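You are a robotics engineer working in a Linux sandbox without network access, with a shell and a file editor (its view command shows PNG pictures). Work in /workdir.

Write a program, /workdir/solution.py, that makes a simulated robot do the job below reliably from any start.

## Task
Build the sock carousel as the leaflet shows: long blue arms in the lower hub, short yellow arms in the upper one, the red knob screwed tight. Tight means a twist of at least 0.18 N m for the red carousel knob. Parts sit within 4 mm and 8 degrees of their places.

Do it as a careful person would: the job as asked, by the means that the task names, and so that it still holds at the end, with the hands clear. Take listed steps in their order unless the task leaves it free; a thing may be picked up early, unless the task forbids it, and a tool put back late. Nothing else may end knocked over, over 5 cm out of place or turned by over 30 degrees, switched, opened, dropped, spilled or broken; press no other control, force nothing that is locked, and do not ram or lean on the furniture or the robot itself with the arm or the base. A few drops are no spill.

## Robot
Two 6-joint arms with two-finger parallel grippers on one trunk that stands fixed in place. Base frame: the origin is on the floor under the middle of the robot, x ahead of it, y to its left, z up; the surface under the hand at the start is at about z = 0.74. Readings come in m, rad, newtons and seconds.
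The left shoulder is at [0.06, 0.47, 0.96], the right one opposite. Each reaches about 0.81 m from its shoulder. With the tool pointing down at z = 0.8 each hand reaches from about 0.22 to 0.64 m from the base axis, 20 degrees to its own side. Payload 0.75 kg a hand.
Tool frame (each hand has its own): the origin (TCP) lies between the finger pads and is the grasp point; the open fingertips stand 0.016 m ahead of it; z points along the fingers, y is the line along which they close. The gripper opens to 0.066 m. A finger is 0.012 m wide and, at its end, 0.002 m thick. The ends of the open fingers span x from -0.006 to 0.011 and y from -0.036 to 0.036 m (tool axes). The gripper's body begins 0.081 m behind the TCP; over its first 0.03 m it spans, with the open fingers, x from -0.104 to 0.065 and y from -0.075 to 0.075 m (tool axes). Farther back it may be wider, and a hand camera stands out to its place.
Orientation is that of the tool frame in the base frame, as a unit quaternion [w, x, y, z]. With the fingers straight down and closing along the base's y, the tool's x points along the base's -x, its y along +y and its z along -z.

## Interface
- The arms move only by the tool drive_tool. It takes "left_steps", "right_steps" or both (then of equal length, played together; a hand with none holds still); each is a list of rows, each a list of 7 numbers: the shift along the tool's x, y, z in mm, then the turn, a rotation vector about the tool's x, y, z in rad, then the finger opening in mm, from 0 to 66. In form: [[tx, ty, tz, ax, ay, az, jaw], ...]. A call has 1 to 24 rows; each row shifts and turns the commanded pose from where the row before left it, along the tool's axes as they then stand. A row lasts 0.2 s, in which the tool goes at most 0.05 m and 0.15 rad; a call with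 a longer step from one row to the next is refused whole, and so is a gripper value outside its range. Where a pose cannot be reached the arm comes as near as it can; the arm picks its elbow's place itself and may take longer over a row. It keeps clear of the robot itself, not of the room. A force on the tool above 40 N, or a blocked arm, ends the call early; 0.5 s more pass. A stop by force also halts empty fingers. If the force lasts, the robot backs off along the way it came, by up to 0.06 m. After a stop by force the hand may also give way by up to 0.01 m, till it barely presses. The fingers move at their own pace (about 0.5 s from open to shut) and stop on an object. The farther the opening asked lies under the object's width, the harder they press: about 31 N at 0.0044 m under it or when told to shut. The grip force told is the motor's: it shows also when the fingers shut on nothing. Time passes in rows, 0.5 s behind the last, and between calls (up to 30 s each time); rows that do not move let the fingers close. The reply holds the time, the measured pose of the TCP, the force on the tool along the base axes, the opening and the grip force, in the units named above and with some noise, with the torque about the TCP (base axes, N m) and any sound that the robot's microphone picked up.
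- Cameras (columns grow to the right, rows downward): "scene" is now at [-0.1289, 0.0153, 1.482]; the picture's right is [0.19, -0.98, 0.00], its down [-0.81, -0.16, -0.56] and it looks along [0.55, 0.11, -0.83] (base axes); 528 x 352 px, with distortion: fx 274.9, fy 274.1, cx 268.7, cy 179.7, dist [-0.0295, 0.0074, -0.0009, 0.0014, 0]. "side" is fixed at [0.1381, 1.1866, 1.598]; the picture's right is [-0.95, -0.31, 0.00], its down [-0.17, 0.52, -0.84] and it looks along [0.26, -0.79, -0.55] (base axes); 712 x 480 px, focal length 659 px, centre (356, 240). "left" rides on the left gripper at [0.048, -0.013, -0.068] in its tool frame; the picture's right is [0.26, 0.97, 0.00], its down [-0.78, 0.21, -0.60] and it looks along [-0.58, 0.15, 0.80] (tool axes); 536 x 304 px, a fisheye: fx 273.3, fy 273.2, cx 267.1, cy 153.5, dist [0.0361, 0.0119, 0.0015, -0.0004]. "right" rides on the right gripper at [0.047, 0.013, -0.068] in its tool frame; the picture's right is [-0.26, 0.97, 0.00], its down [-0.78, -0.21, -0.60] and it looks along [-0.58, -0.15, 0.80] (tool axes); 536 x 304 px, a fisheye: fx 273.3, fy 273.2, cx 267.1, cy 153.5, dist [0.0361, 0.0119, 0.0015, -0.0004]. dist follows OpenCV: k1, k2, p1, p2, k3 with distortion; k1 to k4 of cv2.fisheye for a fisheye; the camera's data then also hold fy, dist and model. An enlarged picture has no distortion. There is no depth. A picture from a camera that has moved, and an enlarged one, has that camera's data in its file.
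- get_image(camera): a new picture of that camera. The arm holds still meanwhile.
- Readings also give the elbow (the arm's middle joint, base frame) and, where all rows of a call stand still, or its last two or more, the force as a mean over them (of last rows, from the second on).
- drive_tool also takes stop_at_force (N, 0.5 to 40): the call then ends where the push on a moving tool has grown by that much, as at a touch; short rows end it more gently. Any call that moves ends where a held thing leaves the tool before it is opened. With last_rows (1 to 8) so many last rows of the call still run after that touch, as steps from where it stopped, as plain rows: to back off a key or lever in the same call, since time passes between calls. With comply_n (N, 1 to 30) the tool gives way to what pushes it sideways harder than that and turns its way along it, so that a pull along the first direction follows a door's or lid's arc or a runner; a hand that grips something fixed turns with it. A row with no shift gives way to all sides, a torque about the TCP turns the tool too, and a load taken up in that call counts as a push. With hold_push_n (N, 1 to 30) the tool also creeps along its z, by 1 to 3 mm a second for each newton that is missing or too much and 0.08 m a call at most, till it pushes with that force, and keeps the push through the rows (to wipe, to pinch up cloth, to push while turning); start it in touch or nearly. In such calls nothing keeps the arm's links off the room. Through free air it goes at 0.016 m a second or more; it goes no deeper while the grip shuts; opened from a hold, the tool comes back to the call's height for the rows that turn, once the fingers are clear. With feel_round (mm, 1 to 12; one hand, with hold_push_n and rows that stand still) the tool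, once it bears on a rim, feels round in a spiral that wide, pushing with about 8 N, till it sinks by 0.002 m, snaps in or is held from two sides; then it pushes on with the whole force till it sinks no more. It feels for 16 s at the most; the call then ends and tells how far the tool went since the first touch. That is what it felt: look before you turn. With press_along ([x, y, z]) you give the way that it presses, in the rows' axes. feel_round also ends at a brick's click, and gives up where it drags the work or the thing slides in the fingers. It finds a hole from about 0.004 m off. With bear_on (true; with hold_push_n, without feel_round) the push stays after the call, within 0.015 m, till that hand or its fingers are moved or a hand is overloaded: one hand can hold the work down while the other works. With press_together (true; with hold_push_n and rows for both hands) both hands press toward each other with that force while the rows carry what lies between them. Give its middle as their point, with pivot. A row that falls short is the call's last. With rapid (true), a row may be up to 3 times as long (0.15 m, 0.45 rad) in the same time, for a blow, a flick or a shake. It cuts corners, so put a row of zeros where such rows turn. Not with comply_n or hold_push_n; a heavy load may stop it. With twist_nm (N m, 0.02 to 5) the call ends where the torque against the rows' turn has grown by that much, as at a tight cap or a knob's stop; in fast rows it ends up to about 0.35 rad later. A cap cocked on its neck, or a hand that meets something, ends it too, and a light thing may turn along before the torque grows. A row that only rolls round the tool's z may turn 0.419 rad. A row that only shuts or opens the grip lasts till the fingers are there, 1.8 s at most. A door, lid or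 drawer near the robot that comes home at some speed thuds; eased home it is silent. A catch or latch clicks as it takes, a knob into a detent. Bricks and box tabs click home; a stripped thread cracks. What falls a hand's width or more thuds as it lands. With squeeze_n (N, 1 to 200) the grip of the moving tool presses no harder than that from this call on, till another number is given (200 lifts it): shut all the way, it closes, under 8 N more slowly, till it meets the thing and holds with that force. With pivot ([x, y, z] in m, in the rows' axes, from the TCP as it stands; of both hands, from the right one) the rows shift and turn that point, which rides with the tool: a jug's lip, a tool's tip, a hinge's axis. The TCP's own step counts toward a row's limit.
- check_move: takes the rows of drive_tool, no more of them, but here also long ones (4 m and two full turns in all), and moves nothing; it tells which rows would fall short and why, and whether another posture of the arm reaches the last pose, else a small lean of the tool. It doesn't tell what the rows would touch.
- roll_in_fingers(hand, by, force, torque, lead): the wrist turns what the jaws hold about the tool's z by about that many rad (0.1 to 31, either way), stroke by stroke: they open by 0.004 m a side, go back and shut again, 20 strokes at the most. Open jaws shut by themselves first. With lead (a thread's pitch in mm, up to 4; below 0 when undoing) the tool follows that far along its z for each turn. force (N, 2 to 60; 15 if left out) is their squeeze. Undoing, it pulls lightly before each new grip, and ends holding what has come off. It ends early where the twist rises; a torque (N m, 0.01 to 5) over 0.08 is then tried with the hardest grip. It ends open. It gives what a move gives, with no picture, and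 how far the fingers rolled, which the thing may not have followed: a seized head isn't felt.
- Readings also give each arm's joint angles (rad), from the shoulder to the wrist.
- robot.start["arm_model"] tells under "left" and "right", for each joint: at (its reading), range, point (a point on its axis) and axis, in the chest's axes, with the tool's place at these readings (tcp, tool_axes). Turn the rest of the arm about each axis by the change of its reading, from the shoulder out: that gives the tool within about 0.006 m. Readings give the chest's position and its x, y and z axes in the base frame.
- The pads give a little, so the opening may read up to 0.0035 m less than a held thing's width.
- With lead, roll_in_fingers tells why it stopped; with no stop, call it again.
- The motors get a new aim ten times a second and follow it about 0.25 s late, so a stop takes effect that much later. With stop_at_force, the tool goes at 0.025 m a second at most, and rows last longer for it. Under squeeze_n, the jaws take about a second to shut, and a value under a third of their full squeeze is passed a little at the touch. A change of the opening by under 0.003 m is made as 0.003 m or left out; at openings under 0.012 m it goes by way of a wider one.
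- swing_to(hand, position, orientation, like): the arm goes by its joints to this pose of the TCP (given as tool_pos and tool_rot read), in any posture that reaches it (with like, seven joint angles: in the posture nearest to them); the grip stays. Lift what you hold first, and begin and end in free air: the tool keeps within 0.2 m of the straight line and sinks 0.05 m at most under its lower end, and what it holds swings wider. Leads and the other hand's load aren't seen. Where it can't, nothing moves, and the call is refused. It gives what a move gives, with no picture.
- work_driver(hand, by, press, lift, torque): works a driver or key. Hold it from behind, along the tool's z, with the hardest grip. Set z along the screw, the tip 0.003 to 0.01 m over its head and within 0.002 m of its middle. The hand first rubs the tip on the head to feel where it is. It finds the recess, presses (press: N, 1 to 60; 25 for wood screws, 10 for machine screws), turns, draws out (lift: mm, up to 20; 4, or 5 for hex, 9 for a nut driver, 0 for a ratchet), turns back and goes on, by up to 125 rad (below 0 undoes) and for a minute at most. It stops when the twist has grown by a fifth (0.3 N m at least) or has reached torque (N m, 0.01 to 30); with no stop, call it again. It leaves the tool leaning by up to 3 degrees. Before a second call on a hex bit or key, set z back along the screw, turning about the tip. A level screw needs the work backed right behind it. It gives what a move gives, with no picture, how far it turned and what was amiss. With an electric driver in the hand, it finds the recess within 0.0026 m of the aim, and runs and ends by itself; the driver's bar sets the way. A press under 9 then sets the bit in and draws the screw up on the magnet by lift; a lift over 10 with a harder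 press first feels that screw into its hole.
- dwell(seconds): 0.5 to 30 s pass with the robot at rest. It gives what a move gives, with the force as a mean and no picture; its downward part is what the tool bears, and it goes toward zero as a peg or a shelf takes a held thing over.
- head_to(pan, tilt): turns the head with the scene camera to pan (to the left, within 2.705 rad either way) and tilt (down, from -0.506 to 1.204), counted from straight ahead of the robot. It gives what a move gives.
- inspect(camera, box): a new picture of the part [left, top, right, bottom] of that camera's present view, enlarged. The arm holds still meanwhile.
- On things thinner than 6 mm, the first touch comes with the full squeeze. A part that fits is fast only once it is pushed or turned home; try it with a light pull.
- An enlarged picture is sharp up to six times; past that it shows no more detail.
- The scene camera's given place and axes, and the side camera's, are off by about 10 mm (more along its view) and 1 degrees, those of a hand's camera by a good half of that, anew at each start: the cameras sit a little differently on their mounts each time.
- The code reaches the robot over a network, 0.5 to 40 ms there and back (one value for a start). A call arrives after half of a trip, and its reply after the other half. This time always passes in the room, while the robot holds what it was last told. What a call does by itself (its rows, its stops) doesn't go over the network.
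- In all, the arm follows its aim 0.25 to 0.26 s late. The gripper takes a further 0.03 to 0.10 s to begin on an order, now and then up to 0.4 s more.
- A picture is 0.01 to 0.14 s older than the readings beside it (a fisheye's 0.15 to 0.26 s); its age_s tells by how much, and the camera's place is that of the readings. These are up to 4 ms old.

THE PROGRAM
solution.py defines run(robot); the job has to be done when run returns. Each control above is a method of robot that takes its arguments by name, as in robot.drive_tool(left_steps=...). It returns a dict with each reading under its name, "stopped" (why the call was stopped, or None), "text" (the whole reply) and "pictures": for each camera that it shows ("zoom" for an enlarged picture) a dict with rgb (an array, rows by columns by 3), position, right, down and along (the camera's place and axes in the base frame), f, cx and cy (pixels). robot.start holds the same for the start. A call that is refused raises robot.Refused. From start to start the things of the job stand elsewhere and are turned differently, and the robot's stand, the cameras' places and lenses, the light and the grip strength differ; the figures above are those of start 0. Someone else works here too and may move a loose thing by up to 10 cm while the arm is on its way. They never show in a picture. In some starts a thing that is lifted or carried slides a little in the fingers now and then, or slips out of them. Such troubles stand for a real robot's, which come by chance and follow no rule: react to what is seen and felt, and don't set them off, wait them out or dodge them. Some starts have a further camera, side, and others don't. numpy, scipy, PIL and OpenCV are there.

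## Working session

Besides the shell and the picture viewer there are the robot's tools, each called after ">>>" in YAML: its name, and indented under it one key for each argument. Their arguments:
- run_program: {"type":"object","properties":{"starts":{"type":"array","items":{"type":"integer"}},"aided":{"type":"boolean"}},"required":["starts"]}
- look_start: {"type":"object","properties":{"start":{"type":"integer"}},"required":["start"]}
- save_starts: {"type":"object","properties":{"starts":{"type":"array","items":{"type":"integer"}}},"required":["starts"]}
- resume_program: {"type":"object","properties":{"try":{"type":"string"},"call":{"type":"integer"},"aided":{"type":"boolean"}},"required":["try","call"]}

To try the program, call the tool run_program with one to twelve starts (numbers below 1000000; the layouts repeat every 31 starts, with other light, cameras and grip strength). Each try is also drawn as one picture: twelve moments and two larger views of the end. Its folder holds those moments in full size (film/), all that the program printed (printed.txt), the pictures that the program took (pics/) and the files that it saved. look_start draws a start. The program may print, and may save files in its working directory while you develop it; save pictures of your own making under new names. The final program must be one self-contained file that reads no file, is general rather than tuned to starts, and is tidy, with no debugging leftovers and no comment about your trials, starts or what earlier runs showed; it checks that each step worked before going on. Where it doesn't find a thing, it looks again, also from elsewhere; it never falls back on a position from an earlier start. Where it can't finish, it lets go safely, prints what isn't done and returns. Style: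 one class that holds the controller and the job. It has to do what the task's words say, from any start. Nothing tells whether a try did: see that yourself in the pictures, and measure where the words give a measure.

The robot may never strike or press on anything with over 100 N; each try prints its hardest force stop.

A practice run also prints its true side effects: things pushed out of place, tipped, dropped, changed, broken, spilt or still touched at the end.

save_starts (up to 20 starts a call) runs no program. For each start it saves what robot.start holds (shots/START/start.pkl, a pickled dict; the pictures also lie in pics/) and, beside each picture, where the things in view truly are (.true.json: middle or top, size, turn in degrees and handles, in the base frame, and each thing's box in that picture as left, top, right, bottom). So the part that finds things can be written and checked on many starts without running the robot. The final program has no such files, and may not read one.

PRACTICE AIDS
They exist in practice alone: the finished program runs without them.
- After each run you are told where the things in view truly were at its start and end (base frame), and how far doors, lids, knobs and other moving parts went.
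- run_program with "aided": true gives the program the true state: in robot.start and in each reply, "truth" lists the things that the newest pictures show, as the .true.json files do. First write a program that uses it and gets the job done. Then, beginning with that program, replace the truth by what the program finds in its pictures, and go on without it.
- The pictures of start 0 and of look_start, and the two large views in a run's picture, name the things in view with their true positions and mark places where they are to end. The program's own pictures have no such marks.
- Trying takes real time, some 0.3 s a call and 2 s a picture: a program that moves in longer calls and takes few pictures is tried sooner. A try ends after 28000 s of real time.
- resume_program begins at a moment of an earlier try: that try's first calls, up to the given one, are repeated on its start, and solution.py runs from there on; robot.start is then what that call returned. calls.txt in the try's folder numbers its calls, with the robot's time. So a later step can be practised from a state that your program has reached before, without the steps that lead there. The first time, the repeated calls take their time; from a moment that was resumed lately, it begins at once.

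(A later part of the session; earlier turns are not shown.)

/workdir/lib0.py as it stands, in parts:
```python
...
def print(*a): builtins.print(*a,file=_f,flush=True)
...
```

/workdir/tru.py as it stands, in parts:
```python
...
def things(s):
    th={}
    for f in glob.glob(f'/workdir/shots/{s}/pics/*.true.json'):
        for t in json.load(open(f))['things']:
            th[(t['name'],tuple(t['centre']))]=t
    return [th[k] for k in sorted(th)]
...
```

```bash
cd /workdir; ls; ls src runs; cat src/10_geometry.py
```

```text
__pycache__
hubfits.pkl
lib0.py
mont.py
pics
runs
shots
solution.py
src
start0
t1.py
t2.py
t3.py
t4.py
tru.py
v
vis0.py
runs:
003_start0
004_start0
005_start0
006_start0
006_start1
006_start13
007_start0
007_start1

src:
10_geometry.py
"""Builds the sock carousel.  Lengths are in mm, poses are 4 x 4 matrices in the base frame."""
import itertools
from types import SimpleNamespace as Record

import cv2
import numpy as np
from numpy.linalg import inv, norm
from scipy.optimize import least_squares
from scipy.spatial import ConvexHull
from scipy.spatial.transform import Rotation

HANDS = ("left", "right")
UP = np.array([0.0, 0.0, 1.0])


# ---------------------------------------------------------------------------- poses

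def frame(place=(0, 0, 0), turn=(0, 0, 0)):
    """A pose from a place and a rotation vector or matrix."""
    pose = np.eye(4)
    pose[:3, 3] = place
    pose[:3, :3] = turn if np.ndim(turn) == 2 else cv2.Rodrigues(np.array(turn, float))[0]
    return pose


def at(x=0.0, y=0.0, z=0.0):
    pose = np.eye(4)
    pose[:3, 3] = x, y, z
    return pose


def about(axis, degrees):
    pose, c, s = np.eye(4), np.cos(np.radians(degrees)), np.sin(np.radians(degrees))
    i, j = (axis + 1) % 3, (axis + 2) % 3
    pose[i, i], pose[i, j], pose[j, i], pose[j, j] = c, -s, s, c
    return pose


def rx(degrees):
    return about(0, degrees)


def ry(degrees):
    return about(1, degrees)


def rz(degrees):
    return about(2, degrees)


def carry(pose, points):
    return np.asarray(points, float) @ pose[:3, :3].T + pose[:3, 3]


def unit(vector):
    return np.asarray(vector) / (norm(vector) + 1e-12)


def rotvec(pose):
    return Rotation.from_matrix(pose[:3, :3]).as_rotvec()


def gap(a, b):
    """Shift and rotation vector from pose a to pose b, in a's axes."""
    step = inv(a) @ b
    return np.r_[step[:3, 3], rotvec(step)]


def nudge(pose, step):
    return pose @ frame(step[:3], step[3:])


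def between(a, b, share):
    return nudge(a, gap(a, b) * share)


def heading(vector):
    return np.degrees(np.arctan2(vector[1], vector[0]))


def wrap(degrees, period=360):
    return (degrees + period / 2) % period - period / 2


def angle(a, b):
    return np.degrees(np.arccos(np.clip(unit(a) @ unit(b), -1, 1)))


def swing_onto(a, b):
    """The least rotation that takes direction a to direction b."""
    return frame(turn=unit(np.cross(a, b)) * np.radians(angle(a, b)))


def placed(pose, place):
    return frame(place, pose[:3, :3])


# ---------------------------------------------------------------------------- kinematics

def links(arm, q):
    """Frames at the shoulder, the elbow, the wrist and the TCP for six joint angles in degrees."""
    shoulder = at(*arm.shoulder) @ rz(q[0]) @ ry(q[1])
    elbow = shoulder @ at(z=arm.upper) @ ry(q[2])
    wrist = elbow @ at(z=arm.fore) @ rz(q[3]) @ ry(q[4])
    return shoulder, elbow, wrist, wrist @ at(z=arm.hand) @ rz(q[5])


def forward(arm, q):
    return links(arm, q)[3]


def jacobian(arm, q):
    """Motion of the tool, as gap() gives it, for a degree of each joint."""
    shoulder, elbow, wrist, tool = links(arm, q)
    axes = np.array([UP, shoulder[:3, 1], elbow[:3, 1], elbow[:3, 2], wrist[:3, 1], wrist[:3, 2]])
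    pivots = np.array([shoulder, shoulder, elbow, wrist, wrist, wrist])[:, :3, 3]
    shifts = np.cross(axes, tool[:3, 3] - pivots)
    return np.radians(np.c_[shifts @ tool[:3, :3], axes @ tool[:3, :3]].T)


def joint_step(arm, q, step, damping=0.02):
    """The small joint motion that best makes a step of the tool; stays small near a singularity."""
    scale = np.array([1, 1, 1, 60, 60, 60])
    motion = jacobian(arm, q) * scale[:, None]
    return np.linalg.solve(motion.T @ motion + damping ** 2 * np.eye(6), motion.T @ (step * scale))


def postures(arm, pose):
    """The elbow-up joint angles that give a tool pose, whatever the joints' ranges."""
    wrist = pose[:3, 3] - arm.hand * pose[:3, 2] - arm.shoulder
    bend = (wrist @ wrist - arm.upper ** 2 - arm.fore ** 2) / (2 * arm.upper * arm.fore)
    if abs(bend) >= 1:
        return []
    bend = np.arccos(bend)
    lean = np.arctan2(norm(wrist[:2]), wrist[2]) - np.arctan2(
        arm.fore * np.sin(bend), arm.upper + arm.fore * np.cos(bend))
    base = [heading(wrist), np.degrees(lean), np.degrees(bend)]
    rest = (rz(base[0]) @ ry(base[1] + base[2]))[:3, :3].T @ pose[:3, :3]
    found = []
    for roll in heading(rest[:, 2]), wrap(heading(rest[:, 2]) + 180):
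        level = rz(-roll)[:3, :3] @ rest
        found.append(np.r_[base, roll, heading(level[[2, 0], 2]), heading(level[1, [1, 0]])])
    return found


def inverse(arm, pose, spare=4):
    """The posture within the joints' ranges that has the forearm least rolled, or None."""
    good = [q for q in postures(arm, pose)
            if (q > arm.low + spare).all() and (q < arm.high - spare).all() and abs(q[3]) < 115]
    return min(good, key=lambda q: abs(q[3]), default=None)


def arm_from(model, chest):
    """The arm's dimensions, and how its readings map to the joint angles used here."""
    moving = [0, 1, 3, 4, 5, 6]
    points = (np.array(model["point"]) + chest) * 1000
    tool = frame((np.array(model["tcp"]) + chest) * 1000,
                 Rotation.from_matrix(np.transpose(model["tool_axes"])).as_matrix())
    arm = Record(shoulder=points[1], upper=norm(points[3] - points[1]), moving=moving,
                 fore=norm(points[5] - points[3]), hand=norm(tool[:3, 3] - points[5]))
    q = min(postures(arm, tool), key=lambda q: abs(q[3]))
    axes = tool[:3, :3] @ jacobian(arm, q)[3:]
    arm.sign = np.sign((axes.T * np.array(model["axis"])[moving]).sum(1))
    arm.zero = q - arm.sign * np.degrees(model["at"])[moving]
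    ends = arm.zero[:, None] + arm.sign[:, None] * np.degrees(model["range"])[moving]
    arm.low, arm.high = ends.min(1), ends.max(1)
    arm.low[2] = 16
    return arm
```

```bash
cd /workdir; cat vis0.py; cat tru.py; cat mont.py
```

```text
import numpy as np, cv2, pickle
from scipy.spatial.transform import Rotation
from scipy.ndimage import map_coordinates
np.set_printoptions(precision=2, suppress=True, linewidth=170)
def turn(v): return cv2.Rodrigues(np.asarray(v,float))[0]
def rotvec(R): return Rotation.from_matrix(R[:3,:3]).as_rotvec()
def frame(p=(0,0,0),R=None):
    T=np.eye(4); T[:3,3]=p
    if R is not None: T[:3,:3]=R
    return T
def rx(d): return frame(R=turn([np.radians(d),0,0]))
def ry(d): return frame(R=turn([0,np.radians(d),0]))
def rz(d): return frame(R=turn([0,0,np.radians(d)]))
def at(x=0,y=0,z=0): return frame((x,y,z))
inv=np.linalg.inv
def carry(T,P): return np.asarray(P,float)@T[:3,:3].T+T[:3,3]
def ring(r,z,n=48):
    a=np.arange(n)*2*np.pi/n
    return np.c_[r*np.cos(a),r*np.sin(a),np.full(n,z)]
def lathe(*rz_): return np.vstack([ring(r,z) for r,z in rz_])
def box(x0,x1,y0,y1,z0,z1): return np.array([(x,y,z) for x in(x0,x1) for y in(y0,y1) for z in(z0,z1)],float)
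class Shot:
    def __init__(s,pic):
        s.rgb=pic['rgb'].astype(np.float32); s.f=pic['f']; s.c=np.array([pic['cx'],pic['cy']])-0.5
        R=np.array([pic['right'],pic['down'],pic['along']]).T
        s.T=frame(np.array(pic['position'])*1000,Rotation.from_matrix(R).as_matrix())
        L=np.log(cv2.GaussianBlur(s.rgb,(0,0),0.8)+6); r,g,b=L[...,0],L[...,1],L[...,2]
        s.m={'blue':np.clip((b-r-0.1)/0.5,0,1),'yellow':np.clip((g-b-2*(r-g)-0.1)/0.5,0,1),'teal':np.clip((g-r-0.2)/0.5,0,1),'red':np.clip((r-g-0.6)/0.5,0,1),'light':(r+g+b)/3}
        s.L=L
    def px(s,P): return P[...,:2]/P[...,2:]*s.f+s.c
def load(f):
    d=pickle.load(open(f,'rb')); s=Shot(d['pic']); s.read=d['read']; s.truth=d.get('truth')
    return s
def tool(read,h):
    q=read[h+'_tool_rot']; return frame(np.array(read[h+'_tool_pos'])*1000,Rotation.from_quat([*q[1:],q[0]]).as_matrix())
def depth_in(poly,uv):
    e=np.roll(poly,-1,0)-poly; n=np.c_[e[:,1],-e[:,0]]; n/=np.linalg.norm(n,axis=1)[:,None]+1e-9
    if ((poly.mean(0)-poly)*n).sum()>0: n=-n
    return -(uv@n.T-(poly*n).sum(1)).max(1)
def outline(model,T,s,gap=5):
    "model: pieces, marks -> params (piece index, i, j, t), normals, kind"
    shapes=[(V,'edge') for V in model['pieces']]+model.get('marks',[])
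    polys=[];out=[]
    eye=carry(inv(T),[0,0,0])
    for k,(V,kind) in enumerate(shapes):
        uv=s.px(carry(T,V))
        if kind!='edge' and eye[2]<V[0,2]: polys.append(None); continue
        idx=cv2.convexHull(uv.astype(np.float32),returnPoints=False)[:,0]
        polys.append(uv[idx]); a,b=idx,np.roll(idx,-1)
        e=uv[b]-uv[a]; l=np.linalg.norm(e,axis=1); cum=np.r_[0,np.cumsum(l)]
        d=np.arange(gap/2,cum[-1],gap); m=np.searchsorted(cum,d)-1; t=(d-cum[m])/l[m]
        n=np.c_[e[:,1],-e[:,0]]/(l[:,None]+1e-9)
        if ((uv[idx].mean(0)-uv[a])*n).sum()>0: n=-n
        out.append(np.c_[np.full(len(d),k),a[m],b[m],t,n[m]])
    S=np.vstack(out); X=points(model,S); uv=s.px(carry(T,X)); keep=np.ones(len(S),bool); npc=len(model['pieces'])
    for k in range(npc):
        keep&=(S[:,0]==k)|(S[:,0]>=npc)|(depth_in(polys[k],uv)<-1.0)
    h,w=s.rgb.shape[:2]; keep&=(uv>4).all(1)&(uv[:,0]<w-5)&(uv[:,1]<h-5)
    S=S[keep]
    return S,np.array([shapes[int(k)][1] for k in S[:,0]])
def points(model,S):
    shapes=model['pieces']+[V for V,_ in model.get('marks',[])]
    off=np.r_[0,np.cumsum([len(V) for V in shapes])]; V=np.vstack(shapes); o=off[S[:,0].astype(int)]
    return V[o+S[:,1].astype(int)]*(1-S[:,3:4])+V[o+S[:,2].astype(int)]*S[:,3:4]
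def search(model,T,s,reach,gap=5):
    S,kind=outline(model,T,s,gap); uv=s.px(carry(T,points(model,S))); n=S[:,4:6]
    d=np.arange(-reach-3,reach+3.1,0.5); P=(uv[:,None]+d[None,:,None]*n[:,None]).astype(np.float32)
    get=lambda im: cv2.remap(im,P[...,0],P[...,1],cv2.INTER_LINEAR,borderMode=cv2.BORDER_REPLICATE)
    step=lambda p: (p[:,0:-8]+p[:,1:-7]+p[:,2:-6]-p[:,6:-2]-p[:,7:-1]-p[:,8:])/3
    rgb=np.linalg.norm(step(get(s.rgb)),axis=2)/60
    if model['colour']:
        e=np.clip(step(get(s.m[model['colour']])),0,1); 
        e=np.sqrt(e*np.minimum(rgb,3)/3)*(e>0.1)
    else: e=np.linalg.norm(step(get(s.L)),axis=2)
    l=step(get(s.m['light'])); 
    e=np.where((kind=='dark')[:,None],np.sqrt(np.clip(-l,0,None)*rgb),e); e=np.where((kind=='bright')[:,None],np.sqrt(np.clip(l,0,None)*rgb),e)
    d=d[4:-4]; i=np.argmax((e*np.exp(-0.5*(d/reach)**2))[:,1:-1],1)+1; r=np.arange(len(i))
    a,b,c=e[r,i-1],e[r,i],e[r,i+1]; off=d[i]+0.5*np.clip(0.5*(a-c)/np.minimum(a-2*b+c,-1e-6),-1,1)
    return S,uv+off[:,None]*n,np.clip(b/0.2,0,1)*(b>0.05)
def jac(T,X,n,s):
    P=carry(T,X); g=np.c_[n,-(n*P[:,:2]).sum(1)/P[:,2]]*s.f/P[:,2:]; g=g@T[:3,:3]
    return np.c_[g,np.cross(X,g)]
def fit(model,T,s,reaches=(20,14,10,6,4,3,2,2),sig=(20,20,20,.2,.2,.2)):
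    T0=T; W=1/np.array(sig)**2
    for reach in reaches:
        S,hit,w=search(model,T,s,reach); X=points(model,S); n=S[:,4:6]
        for it in range(3):
            r=((hit-s.px(carry(T,X)))*n).sum(1); J=jac(T,X,n,s); ww=w/(1+(r/(reach*0.3))**2)**2/max(1,reach*0.5)**2
            D=inv(T)@T0; x=np.linalg.solve(J.T@(J*ww[:,None])+np.diag(W),J.T@(ww*r)+W*np.r_[D[:3,3],rotvec(D)])
            T=T@frame(x[:3],turn(x[3:]))
    good=(np.abs(r)<1.2)&(w>0.3)
    return T,good.mean(),np.sqrt(np.mean(r[good]**2)) if good.any() else 9
def draw(model,T,s,im=None,col=(0,255,0)):
    if im is None: im=s.rgb[...,::-1].astype(np.uint8).copy()
    S,k=outline(model,T,s,4)
    for u in s.px(carry(T,points(model,S))): cv2.circle(im,tuple(np.round(u).astype(int)),0,col,-1)
    return im
def coarse(model,Ts,s,R=110):
    best=(-9,None)
    sm=cv2.GaussianBlur(s.m[model['colour']],(0,0),3); li=cv2.GaussianBlur(s.m['light'],(0,0),3)
    g=np.arange(-R,R+1,5.); sh=np.stack(np.meshgrid(g,g),-1).reshape(-1,2)
    for T in Ts:
        S,kind=outline(model,T,s,14)
        if len(S)<5: continue
        uv=s.px(carry(T,points(model,S))); n=S[:,4:6]
        def get(im,o):
            P=(uv[None]+o*n[None]+sh[:,None]).astype(np.float32); return cv2.remap(im,P[...,0],P[...,1],cv2.INTER_LINEAR,borderMode=cv2.BORDER_REPLICATE)
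        sc=np.where(kind=='edge',get(sm,-5)-get(sm,5),np.clip(get(li,5)-get(li,-5),-1,1)).mean(1); i=sc.argmax()
        if sc[i]>best[0]:
            p=T[:3,3]; a=p/np.linalg.norm(p); b=np.r_[p[:2]/p[2]+sh[i]/s.f,1]; b/=np.linalg.norm(b)
            best=(sc[i],frame(R=turn(np.cross(a,b)))@T)
    return best[1]
def shape_fit(make,par,free,shots,Ts,rounds=4,reach=4):
    par=dict(par); Ts=list(Ts)
    for it in range(rounds):
        m=make(**par); H=np.eye(len(free))*0.01; g=np.zeros(len(free))
        for k,s in enumerate(shots):
            Ts[k]=T=fit(m,Ts[k],s,(reach,3,2))[0]
            S,hit,w=search(m,T,s,reach); X=points(m,S); n=S[:,4:6]; uv=s.px(carry(T,X)); r=((hit-uv)*n).sum(1); w=w/(1+(r/reach*2.5)**2)**2
            J=jac(T,X,n,s); K=np.stack([((s.px(carry(T,points(make(**{**par,f:par[f]+.01}),S)))-uv)*n).sum(1)/.01 for f in free],1)
            A=J.T@(J*w[:,None])+np.eye(6)*1e-3; Kp=K-J@np.linalg.solve(A,J.T@(K*w[:,None]))
            H+=Kp.T@(Kp*w[:,None]); g+=Kp.T@(w*r)
        x=np.linalg.solve(H,g)
        for f,d in zip(free,x): par[f]+=np.clip(d,-1,1)
        reach=max(2,reach*0.75)
    print({f:round(float(par[f]),2) for f in free},'sd',np.sqrt(np.diag(inv(H))))
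    return par,Ts
def hub(colour='blue',R=29,H=24,ch=1,r0=12.5,r1=25.5,w=9,bore=5.5):
    sl=np.array([(r0,-w/2,0),(r1,-w/2,0),(r1,w/2,0),(r0,w/2,0)])
    return dict(colour=colour,pieces=[lathe((R-ch,0),(R,-ch),(R,-H+ch),(R-ch,-H))],marks=[(carry(rz(72*i),sl),'dark') for i in range(5)]+[(ring(bore,0),'dark')])
import pickle, numpy as np, json, glob
def things(s):
    th={}
    for f in glob.glob(f'/workdir/shots/{s}/pics/*.true.json'):
        for t in json.load(open(f))['things']:
            th[(t['name'],tuple(t['centre']))]=t
    return [th[k] for k in sorted(th)]
def start(s): return pickle.load(open(f'/workdir/shots/{s}/start.pkl','rb'))
import cv2, numpy as np, sys, glob
def mont(files,out='/workdir/v/a.png',cols=3,w=536,label=True):
    ims=[]
    for f in files:
        im=cv2.imread(f) if isinstance(f,str) else f
        im=cv2.resize(im,(w,int(im.shape[0]*w/im.shape[1])),interpolation=cv2.INTER_AREA if im.shape[1]>w else cv2.INTER_CUBIC)
        if isinstance(f,str) and label: cv2.putText(im,f.split('/')[-1][:-4],(3,14),0,0.5,(0,255,255),1)
        ims.append(im)
    rows=[]
    for i in range(0,len(ims),cols):
        r=ims[i:i+cols]; h=max(a.shape[0] for a in r)
        r=[np.pad(a,((0,h-a.shape[0]),(0,0),(0,0))) for a in r]+[np.zeros((h,w,3),np.uint8)]*(cols-len(r))
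        rows.append(np.hstack(r))
    cv2.imwrite(out,np.vstack(rows))
if __name__=='__main__':
    mont(sys.argv[3:],cols=int(sys.argv[1]),w=int(sys.argv[2]))
```

```bash
cd /workdir; cat solution.py; cat lib0.py; ls runs/007_start0 runs/006_start0 runs/006_start13| head -150; python3 -c "
from tru import *
for t in things(0): print(t)
"
```

```text
import sys; sys.path.insert(0,'/workdir')
from lib0 import *
def run(robot):
    b=B(robot); T={t['name']:t for t in robot.start['truth']}
    rng=np.random.default_rng(1); L=[]; I=[0,1,3,4,5,6]
    AA={h:Arm(robot.start['arm_model'][h],np.array(robot.start['chest position'])) for h in('left','right')}
    def swing(h,p,R):
        q=Rot.from_matrix(R).as_quat(); t=time.time(); t0=b.last['time']
        ql=AA[h].ik(np.array(p),R,np.array(b.last[h+'_joint angles']))
        b.last=robot.swing_to(hand=h,position=list(map(float,p)),orientation=[q[3],*q[:3]],like=list(ql)); b.cmd[h]=(np.array(p),R)
        print('swing',h,p,np.degrees(ql-np.array(b.last[h+'_joint angles']))[I].round(1),b.last['time']-t0,time.time()-t,b.last['text'][:80].replace('\n',' '))
    def wait(): b.last=robot.dwell(seconds=0.6)
    swing('left',[0.35,0.35,1.05],ori(-20)); swing('right',[0.35,-0.35,1.05],ori(20))
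    for h,name,sg in(('right','yellow hub',-1),('left','blue hub',1)):
        A=AA[h]
        c=np.array(T[name]['centre']); az=np.degrees(np.arctan2(c[1]-sg*.47,c[0]-.06))
        k=0
        def log(q0):
            q=np.array(b.last[h+'_joint angles']); L.append((h,q0,q,A.ik(*b.cmd[h],q),b.last[h+'_contact_force'],b.last[h+'_wrist_torque']))
        for yaw,tilt,roll,d in[(0,0,0,.07),(0,0,0,.13),(0,20,0,.09),(0,40,0,.09),(0,-20,0,.09),(40,20,0,.09),(-40,20,0,.09),(80,20,0,.09),(-80,20,0,.09),(0,0,-70,.09),(0,0,-140,.09),(0,0,0,.07),(0,0,70,.09),(0,0,140,.09),(0,0,0,.07)]:
            R=ori(az+yaw,tilt,roll); p=c-R@np.array([-0.01,0,d+0.012])
            q0=np.array(b.last[h+'_joint angles']); b.go(h,p,R,step=0.02); wait(); log(q0)
            b.pic(h,f'{h}_{k:02d}',[168,0,368,200]); k+=1
        p0=b.cmd[h][0]
        for d in[(15,0,0),(-15,0,0),(0,15,0),(0,-15,0),(0,0,30),(0,0,-5),(0,0,0)]:
            q0=np.array(b.last[h+'_joint angles']); b.go(h,p0+np.array(d)/1000,step=0.01); wait(); log(q0)
            b.pic(h,f'{h}_{k:02d}',[168,0,368,200]); k+=1
        swing(h,[0.35,0.35*sg,1.05],ori(-20*sg))
    pickle.dump((L,robot.start['arm_model']),open('L.pkl','wb'))
    if T['carousel foot']['centre'][0]>0.4: return
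    def look(h,name,c,views,box=[168,0,368,200]):
        sg=1 if h=='left' else -1; c=np.array(c); az=np.degrees(np.arctan2(c[1]-sg*.47,c[0]-.06))
        for k,(yaw,tilt,d) in enumerate(views):
            R=ori(az+yaw,tilt); p=c-R@np.array([-0.01,0,d]); 
            if k==0: b.go(h,[*p[:2],max(0.95,b.cmd[h][0][2])],R)
            b.go(h,p,R); wait(); b.pic(h,f'{name}_{k}',box)
        b.go(h,[*p[:2],max(0.95,p[2])],R)
    look('right','spool',T['white flanged spool']['centre'],[(0,0,.08),(0,35,.08),(-40,45,.08)])
    look('right','cover',T['teal hub cover']['centre'],[(0,0,.06),(0,35,.06),(-20,50,.07)])
    look('right','ylie',[0.532,-0.087,0.748],[(0,0,.1),(-40,15,.1),(40,15,.1)],[143,0,393,250])
    look('right','yrack',[0.551,-0.235,0.768],[(0,0,.1),(-40,25,.1),(50,25,.1)],[143,0,393,250])
    b.go('right',[0.35,-0.35,1.05],ori(20))
    look('left','post',T['white carousel post']['centre'],[(0,0,.09),(0,35,.09),(-30,45,.09)])
    look('left','bst',[0.345,0.332,0.756],[(0,0,.1),(50,35,.1),(-60,20,.1)],[143,0,393,250])
    look('left','brack',[0.569,0.342,0.768],[(0,0,.1),(-50,25,.1),(60,25,.1)],[143,0,393,250])
    look('left','knob',[0.365,0.19,0.755],[(0,0,.05),(0,35,.05),(0,50,.05)])
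    look('left','tip',[0.397,0.048,0.97],[(0,20,.04),(0,40,.04),(0,55,.03)])
    b.go('left',[0.35,0.35,1.05],ori(-20))
    S=robot.start['pictures']['side']; c=np.array([0.47,0.33,0.98]); v=c-S['position']; v/=np.linalg.norm(v); z=np.cross(v,[0,0,-1.]); z/=np.linalg.norm(z); z*=np.sign(z[0])
    for name,R in(('gy',np.array([np.cross(-v,z),-v,z]).T),('gx',np.array([v,np.cross(z,v),z]).T)):
        for jaw in(66,8):
            b.go('left',c+z*0.07,R,jaw=jaw); wait(); wait(); b.zoom('side',f'{name}{jaw}',c,0.12,S)
    b.go('left',[0.45,0.30,0.95],ori(-20,0))
    for h in('left','right'):
        for jaw in(66,50,30,15,8,0):
            b.go(h,b.cmd[h][0],jaw=jaw); wait(); wait(); b.pic(h,f'fin_{h}_{jaw}',[116,0,420,304])
    b.last=robot.head_to(pan=0,tilt=0.7); wait(); b.pic('scene','sc'); b.pic('scene','leaf',[215,30,325,140]); b.pic('scene','leaf2',[235,80,325,140])
import numpy as np, cv2, pickle, time
from scipy.spatial.transform import Rotation as Rot
np.set_printoptions(precision=4, suppress=True, linewidth=160)
import builtins
_f=open("log.txt","a")
def print(*a): builtins.print(*a,file=_f,flush=True)
def q2R(q): return Rot.from_quat([q[1],q[2],q[3],q[0]]).as_matrix()
def rv(R): return Rot.from_matrix(R).as_rotvec()
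def ex(v): return Rot.from_rotvec(v).as_matrix()
DOWN=np.diag([-1.,1,-1])
def ori(yaw,tilt=0,roll=0):
    "yaw deg about z; tilt: fingers point outward along yaw"
    return ex([0,0,np.radians(yaw)])@ex([0,-np.radians(tilt),0])@DOWN@ex([0,0,np.radians(roll)])
class B:
    def __init__(s,robot):
        s.r=robot; s.last=robot.start; s.cmd={}; s.jaw={}; s.n=0; s.log=[]
        for h in('left','right'):
            s.cmd[h]=s.pose(h); s.jaw[h]=s.last[h+'_width']*1000
            s.jaw[h]=min(66,s.jaw[h])
    def pose(s,h): return np.array(s.last[h+'_tool_pos']),q2R(s.last[h+'_tool_rot'])
    def rows(s,h,p,R,step=0.04,turn=0.12,frm=None):
        p0,R0=frm or s.cmd[h]; w=rv(R0.T@R); n=max(1,int(np.ceil(max(np.linalg.norm(p-p0)/step,np.linalg.norm(w)/turn))))
        return [list(map(float,list((R0@ex(w*i/n)).T@(p-p0)/n*1000)+list(w/n)+[s.jaw[h]])) for i in range(n)]
    def go(s,h,p,R=None,step=0.04,turn=0.12,jaw=None,frm=None,**k):
        if jaw is not None: s.jaw[h]=jaw
        if R is None: R=s.cmd[h][1]
        p=np.array(p,float); rows=s.rows(h,p,R,step,turn,frm)
        t=time.time()
        for i in range(0,len(rows),24):
            s.last=s.r.drive_tool(**{h+'_steps':rows[i:i+24]},**k)
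        s.cmd[h]=(p,R); a,b=s.pose(h)
        print(h,'go',p,'err',((a-p)*1000).round(1),np.degrees(rv(b@R.T)).round(1),'F',s.last[h+'_contact_force'],'w',s.last[h+'_width'],s.last['stopped'],'t',s.last['time'],'real %.1f'%(time.time()-t))
    def pic(s,cam,name,box=None):
        t=time.time()
        r=s.r.inspect(camera=cam,box=box) if box else s.r.get_image(camera=cam)
        p=r['pictures']['zoom' if box else cam]
        cv2.imwrite(name+'.png',p['rgb'][...,::-1]); 
        pickle.dump(dict(pic=p,read={k:v for k,v in s.last.items() if k not in('pictures',)},truth=r.get('truth')),open(name+'.pkl','wb'))
        print('pic',name,p['rgb'].shape,p['f'],'real %.1f'%(time.time()-t))
        return p
    def zoom(s,cam,name,P,rad,base=None):
        c=base or s.r.get_image(camera=cam)['pictures'][cam]
        u,v=proj(c,np.array([P]))[0]; r=rad/np.linalg.norm(np.array(P)-c['position'])*c['f']
        h,w=c['rgb'].shape[:2]
        return s.pic(cam,name,[int(max(0,u-r)),int(max(0,v-r)),int(min(w,u+r)),int(min(h,v+r))])
def proj(c,P):
    X=(P-c['position'])@np.array([c['right'],c['down'],c['along']]).T
    m=c.get('model')
    if m=='fisheye':
        r=np.hypot(X[:,0],X[:,1])+1e-12; t=np.arctan2(r,X[:,2]); k=c['dist']
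        d=t*(1+k[0]*t**2+k[1]*t**4+k[2]*t**6+k[3]*t**8); x=X[:,0]*d/r; y=X[:,1]*d/r
    else:
        x=X[:,0]/X[:,2]; y=X[:,1]/X[:,2]
        if m=='radial':
            k1,k2,p1,p2,k3=c['dist']; r2=x*x+y*y; g=1+k1*r2+k2*r2**2+k3*r2**3
            x,y=x*g+2*p1*x*y+p2*(r2+2*x*x), y*g+p1*(r2+2*y*y)+2*p2*x*y
    return np.stack([c['f']*x+c['cx'],c.get('fy',c['f'])*y+c['cy']],1)
class Arm:
    def __init__(s,m,chest):
        s.at=np.array(m['at']); s.P=np.array(m['point'])+chest; s.A=np.array(m['axis']); s.tcp=np.array(m['tcp'])+chest
        s.R0=Rot.from_matrix(np.array(m['tool_axes']).T).as_matrix(); s.rng=np.array(m['range'])
    def fk(s,q,jac=False):
        R=np.eye(3); t=np.zeros(3); ax=[];pt=[]
        for i in (0,1,3,4,5,6):
            a=s.A[i]/np.linalg.norm(s.A[i]); ax.append(R@a); pt.append(R@s.P[i]+t)
            Ri=ex(a*(q[i]-s.at[i])); t=t+R@(s.P[i]-Ri@s.P[i]); R=R@Ri
        p=R@s.tcp+t
        if jac: return p,R@s.R0,np.array([np.r_[np.cross(a,p-o),a] for a,o in zip(ax,pt)]).T
        return p,R@s.R0
    def ik(s,p,R,q):
        q=np.array(q,float)
        for i in range(30):
            a,b,J=s.fk(q,True); e=np.r_[p-a,rv(R@b.T)]
            q[[0,1,3,4,5,6]]+=np.linalg.solve(J.T@J+1e-6*np.eye(6),J.T@e)
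            if np.abs(e).max()<1e-6: break
        return q
runs/006_start0:
L.pkl
calls.txt
film
film.png
left_00.pkl
left_00.png
left_01.pkl
left_01.png
left_02.pkl
left_02.png
left_03.pkl
left_03.png
left_04.pkl
left_04.png
left_05.pkl
left_05.png
left_06.pkl
left_06.png
left_07.pkl
left_07.png
left_08.pkl
left_08.png
left_09.pkl
left_09.png
left_10.pkl
left_10.png
left_11.pkl
left_11.png
left_12.pkl
left_12.png
left_13.pkl
left_13.png
left_14.pkl
left_14.png
left_15.pkl
left_15.png
left_16.pkl
left_16.png
left_17.pkl
left_17.png
left_18.pkl
left_18.png
left_19.pkl
left_19.png
left_20.pkl
left_20.png
left_21.pkl
left_21.png
left_wide.pkl
left_wide.png
pics
printed.txt
right_00.pkl
right_00.png
right_01.pkl
right_01.png
right_02.pkl
right_02.png
right_03.pkl
right_03.png
right_04.pkl
right_04.png
right_05.pkl
right_05.png
right_06.pkl
right_06.png
right_07.pkl
right_07.png
right_08.pkl
right_08.png
right_09.pkl
right_09.png
right_10.pkl
right_10.png
right_11.pkl
right_11.png
right_12.pkl
right_12.png
right_13.pkl
right_13.png
right_14.pkl
right_14.png
right_15.pkl
right_15.png
right_16.pkl
right_16.png
right_17.pkl
right_17.png
right_18.pkl
right_18.png
right_19.pkl
right_19.png
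right_20.pkl
right_20.png
right_21.pkl
right_21.png
right_wide.pkl
right_wide.png
solution.py

runs/006_start13:
L.pkl
calls.txt
film
film.png
left_00.pkl
left_00.png
left_01.pkl
left_01.png
left_02.pkl
left_02.png
left_03.pkl
left_03.png
left_04.pkl
left_04.png
left_05.pkl
left_05.png
left_06.pkl
left_06.png
left_07.pkl
left_07.png
left_08.pkl
left_08.png
left_09.pkl
left_09.png
left_10.pkl
left_10.png
left_11.pkl
left_11.png
left_12.pkl
left_12.png
left_13.pkl
left_13.png
left_14.pkl
left_14.png
left_15.pkl
left_15.png
left_16.pkl
left_16.png
left_17.pkl
left_17.png
left_18.pkl
left_18.png
left_19.pkl
left_19.png
left_20.pkl
left_20.png
left_21.pkl
left_21.png
{'name': 'blue hub', 'centre': [0.399, 0.443, 0.76], 'size': [0.058, 0.057, 0.024], 'yaw': 121.0, 'tilt': 0, 'foot_top_z': [0.748, 0.772], 'box': [432, 117, 465, 150]}
{'name': 'carousel foot', 'centre': [0.397, 0.048, 0.859], 'size': [0.15, 0.15, 0.238], 'yaw': -35.0, 'tilt': 0, 'foot_top_z': [0.74, 0.978], 'box': [186, 31, 286, 196]}
{'name': 'long blue peg arm', 'centre': [0.345, 0.332, 0.756], 'size': [0.128, 0.008, 0.032], 'yaw': -66.0, 'tilt': 0, 'foot_top_z': [0.74, 0.772], 'box': [379, 78, 455, 110]}
{'name': 'long blue peg arm', 'centre': [0.515, 0.244, 0.763], 'size': [0.128, 0.008, 0.032], 'yaw': -54.0, 'tilt': 7, 'foot_top_z': [0.74, 0.786], 'box': [299, 152, 366, 181]}
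{'name': 'long blue peg arm', 'centre': [0.568, 0.322, 0.768], 'size': [0.128, 0.008, 0.032], 'yaw': -3.0, 'tilt': 0, 'foot_top_z': [0.752, 0.784], 'box': [344, 182, 371, 218]}
{'name': 'long blue peg arm', 'centre': [0.57, 0.362, 0.768], 'size': [0.128, 0.008, 0.032], 'yaw': -3.0, 'tilt': 0, 'foot_top_z': [0.752, 0.784], 'box': [360, 201, 375, 221]}
{'name': 'long blue peg arm', 'centre': [0.647, 0.501, 0.756], 'size': [0.128, 0.008, 0.032], 'yaw': -29.0, 'tilt': 0, 'foot_top_z': [0.74, 0.772], 'box': [417, 211, 428, 219]}
{'name': 'short yellow peg arm', 'centre': [0.532, -0.087, 0.748], 'size': [0.094, 0.008, 0.032], 'yaw': 16.0, 'tilt': 88, 'foot_top_z': [0.739, 0.758]}
{'name': 'short yellow peg arm', 'centre': [0.551, -0.275, 0.768], 'size': [0.094, 0.008, 0.032], 'yaw': 0.0, 'tilt': 0, 'foot_top_z': [0.752, 0.784]}
{'name': 'short yellow peg arm', 'centre': [0.551, -0.235, 0.768], 'size': [0.094, 0.008, 0.032], 'yaw': 0.0, 'tilt': 0, 'foot_top_z': [0.752, 0.784]}
{'name': 'short yellow peg arm', 'centre': [0.551, -0.195, 0.768], 'size': [0.094, 0.008, 0.032], 'yaw': 0.0, 'tilt': 0, 'foot_top_z': [0.752, 0.784]}
{'name': 'short yellow peg arm', 'centre': [0.569, -0.386, 0.749], 'size': [0.094, 0.008, 0.032], 'yaw': 149.0, 'tilt': 83, 'foot_top_z': [0.739, 0.758]}
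{'name': 'teal hub cover', 'centre': [0.435, -0.324, 0.761], 'size': [0.056, 0.053, 0.026], 'yaw': -90.0, 'tilt': 0, 'foot_top_z': [0.748, 0.774], 'box': [17, 59, 48, 96]}
{'name': 'white carousel post', 'centre': [0.49, 0.423, 0.785], 'size': [0.024, 0.023, 0.075], 'yaw': 88.0, 'tilt': 0, 'foot_top_z': [0.748, 0.823]}
{'name': 'white flanged spool', 'centre': [0.432, -0.112, 0.776], 'size': [0.054, 0.051, 0.056], 'yaw': -34.0, 'tilt': 0, 'foot_top_z': [0.748, 0.804], 'box': [118, 71, 151, 94]}
{'name': 'yellow hub', 'centre': [0.413, -0.231, 0.76], 'size': [0.058, 0.057, 0.024], 'yaw': 77.0, 'tilt': 0, 'foot_top_z': [0.748, 0.772], 'box': [51, 48, 92, 91]}
```

View /workdir/start0/pics/000_side.png

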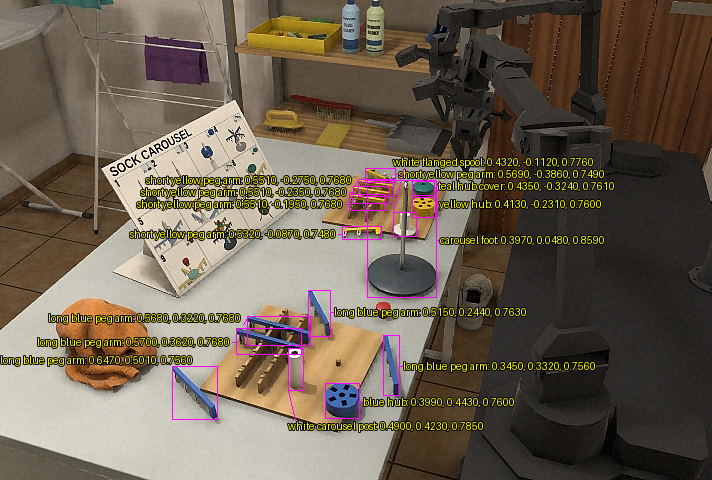

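View /workdir/start0/pics/000_scene.png

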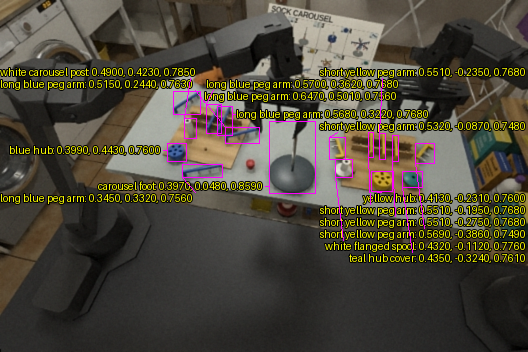

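```bash
cd /workdir; ls runs/007_start0/*.png | grep -v 'left_[0-9]\|right_[0-9]' | xargs -n1 basename | tr '\n' ' '; cd runs/007_start0; python3 ../../mont.py 4 400 spool_0.png spool_1.png post_0.png post_1.png knob_1.png knob_2.png ylie_0.png ylie_1.png brack_0.png brack_1.png cover_0.png tip_0.png
```

```text
brack_0.png brack_1.png brack_2.png bst_0.png bst_1.png bst_2.png cover_0.png cover_1.png cover_2.png film.png gx66.png gx8.png gy66.png gy8.png knob_0.png knob_1.png knob_2.png leaf.png leaf2.png post_0.png post_1.png post_2.png sc.png spool_0.png spool_1.png spool_2.png tip_0.png tip_1.png tip_2.png ylie_0.png ylie_1.png ylie_2.png yrack_0.png yrack_1.png yrack_2.png 
```

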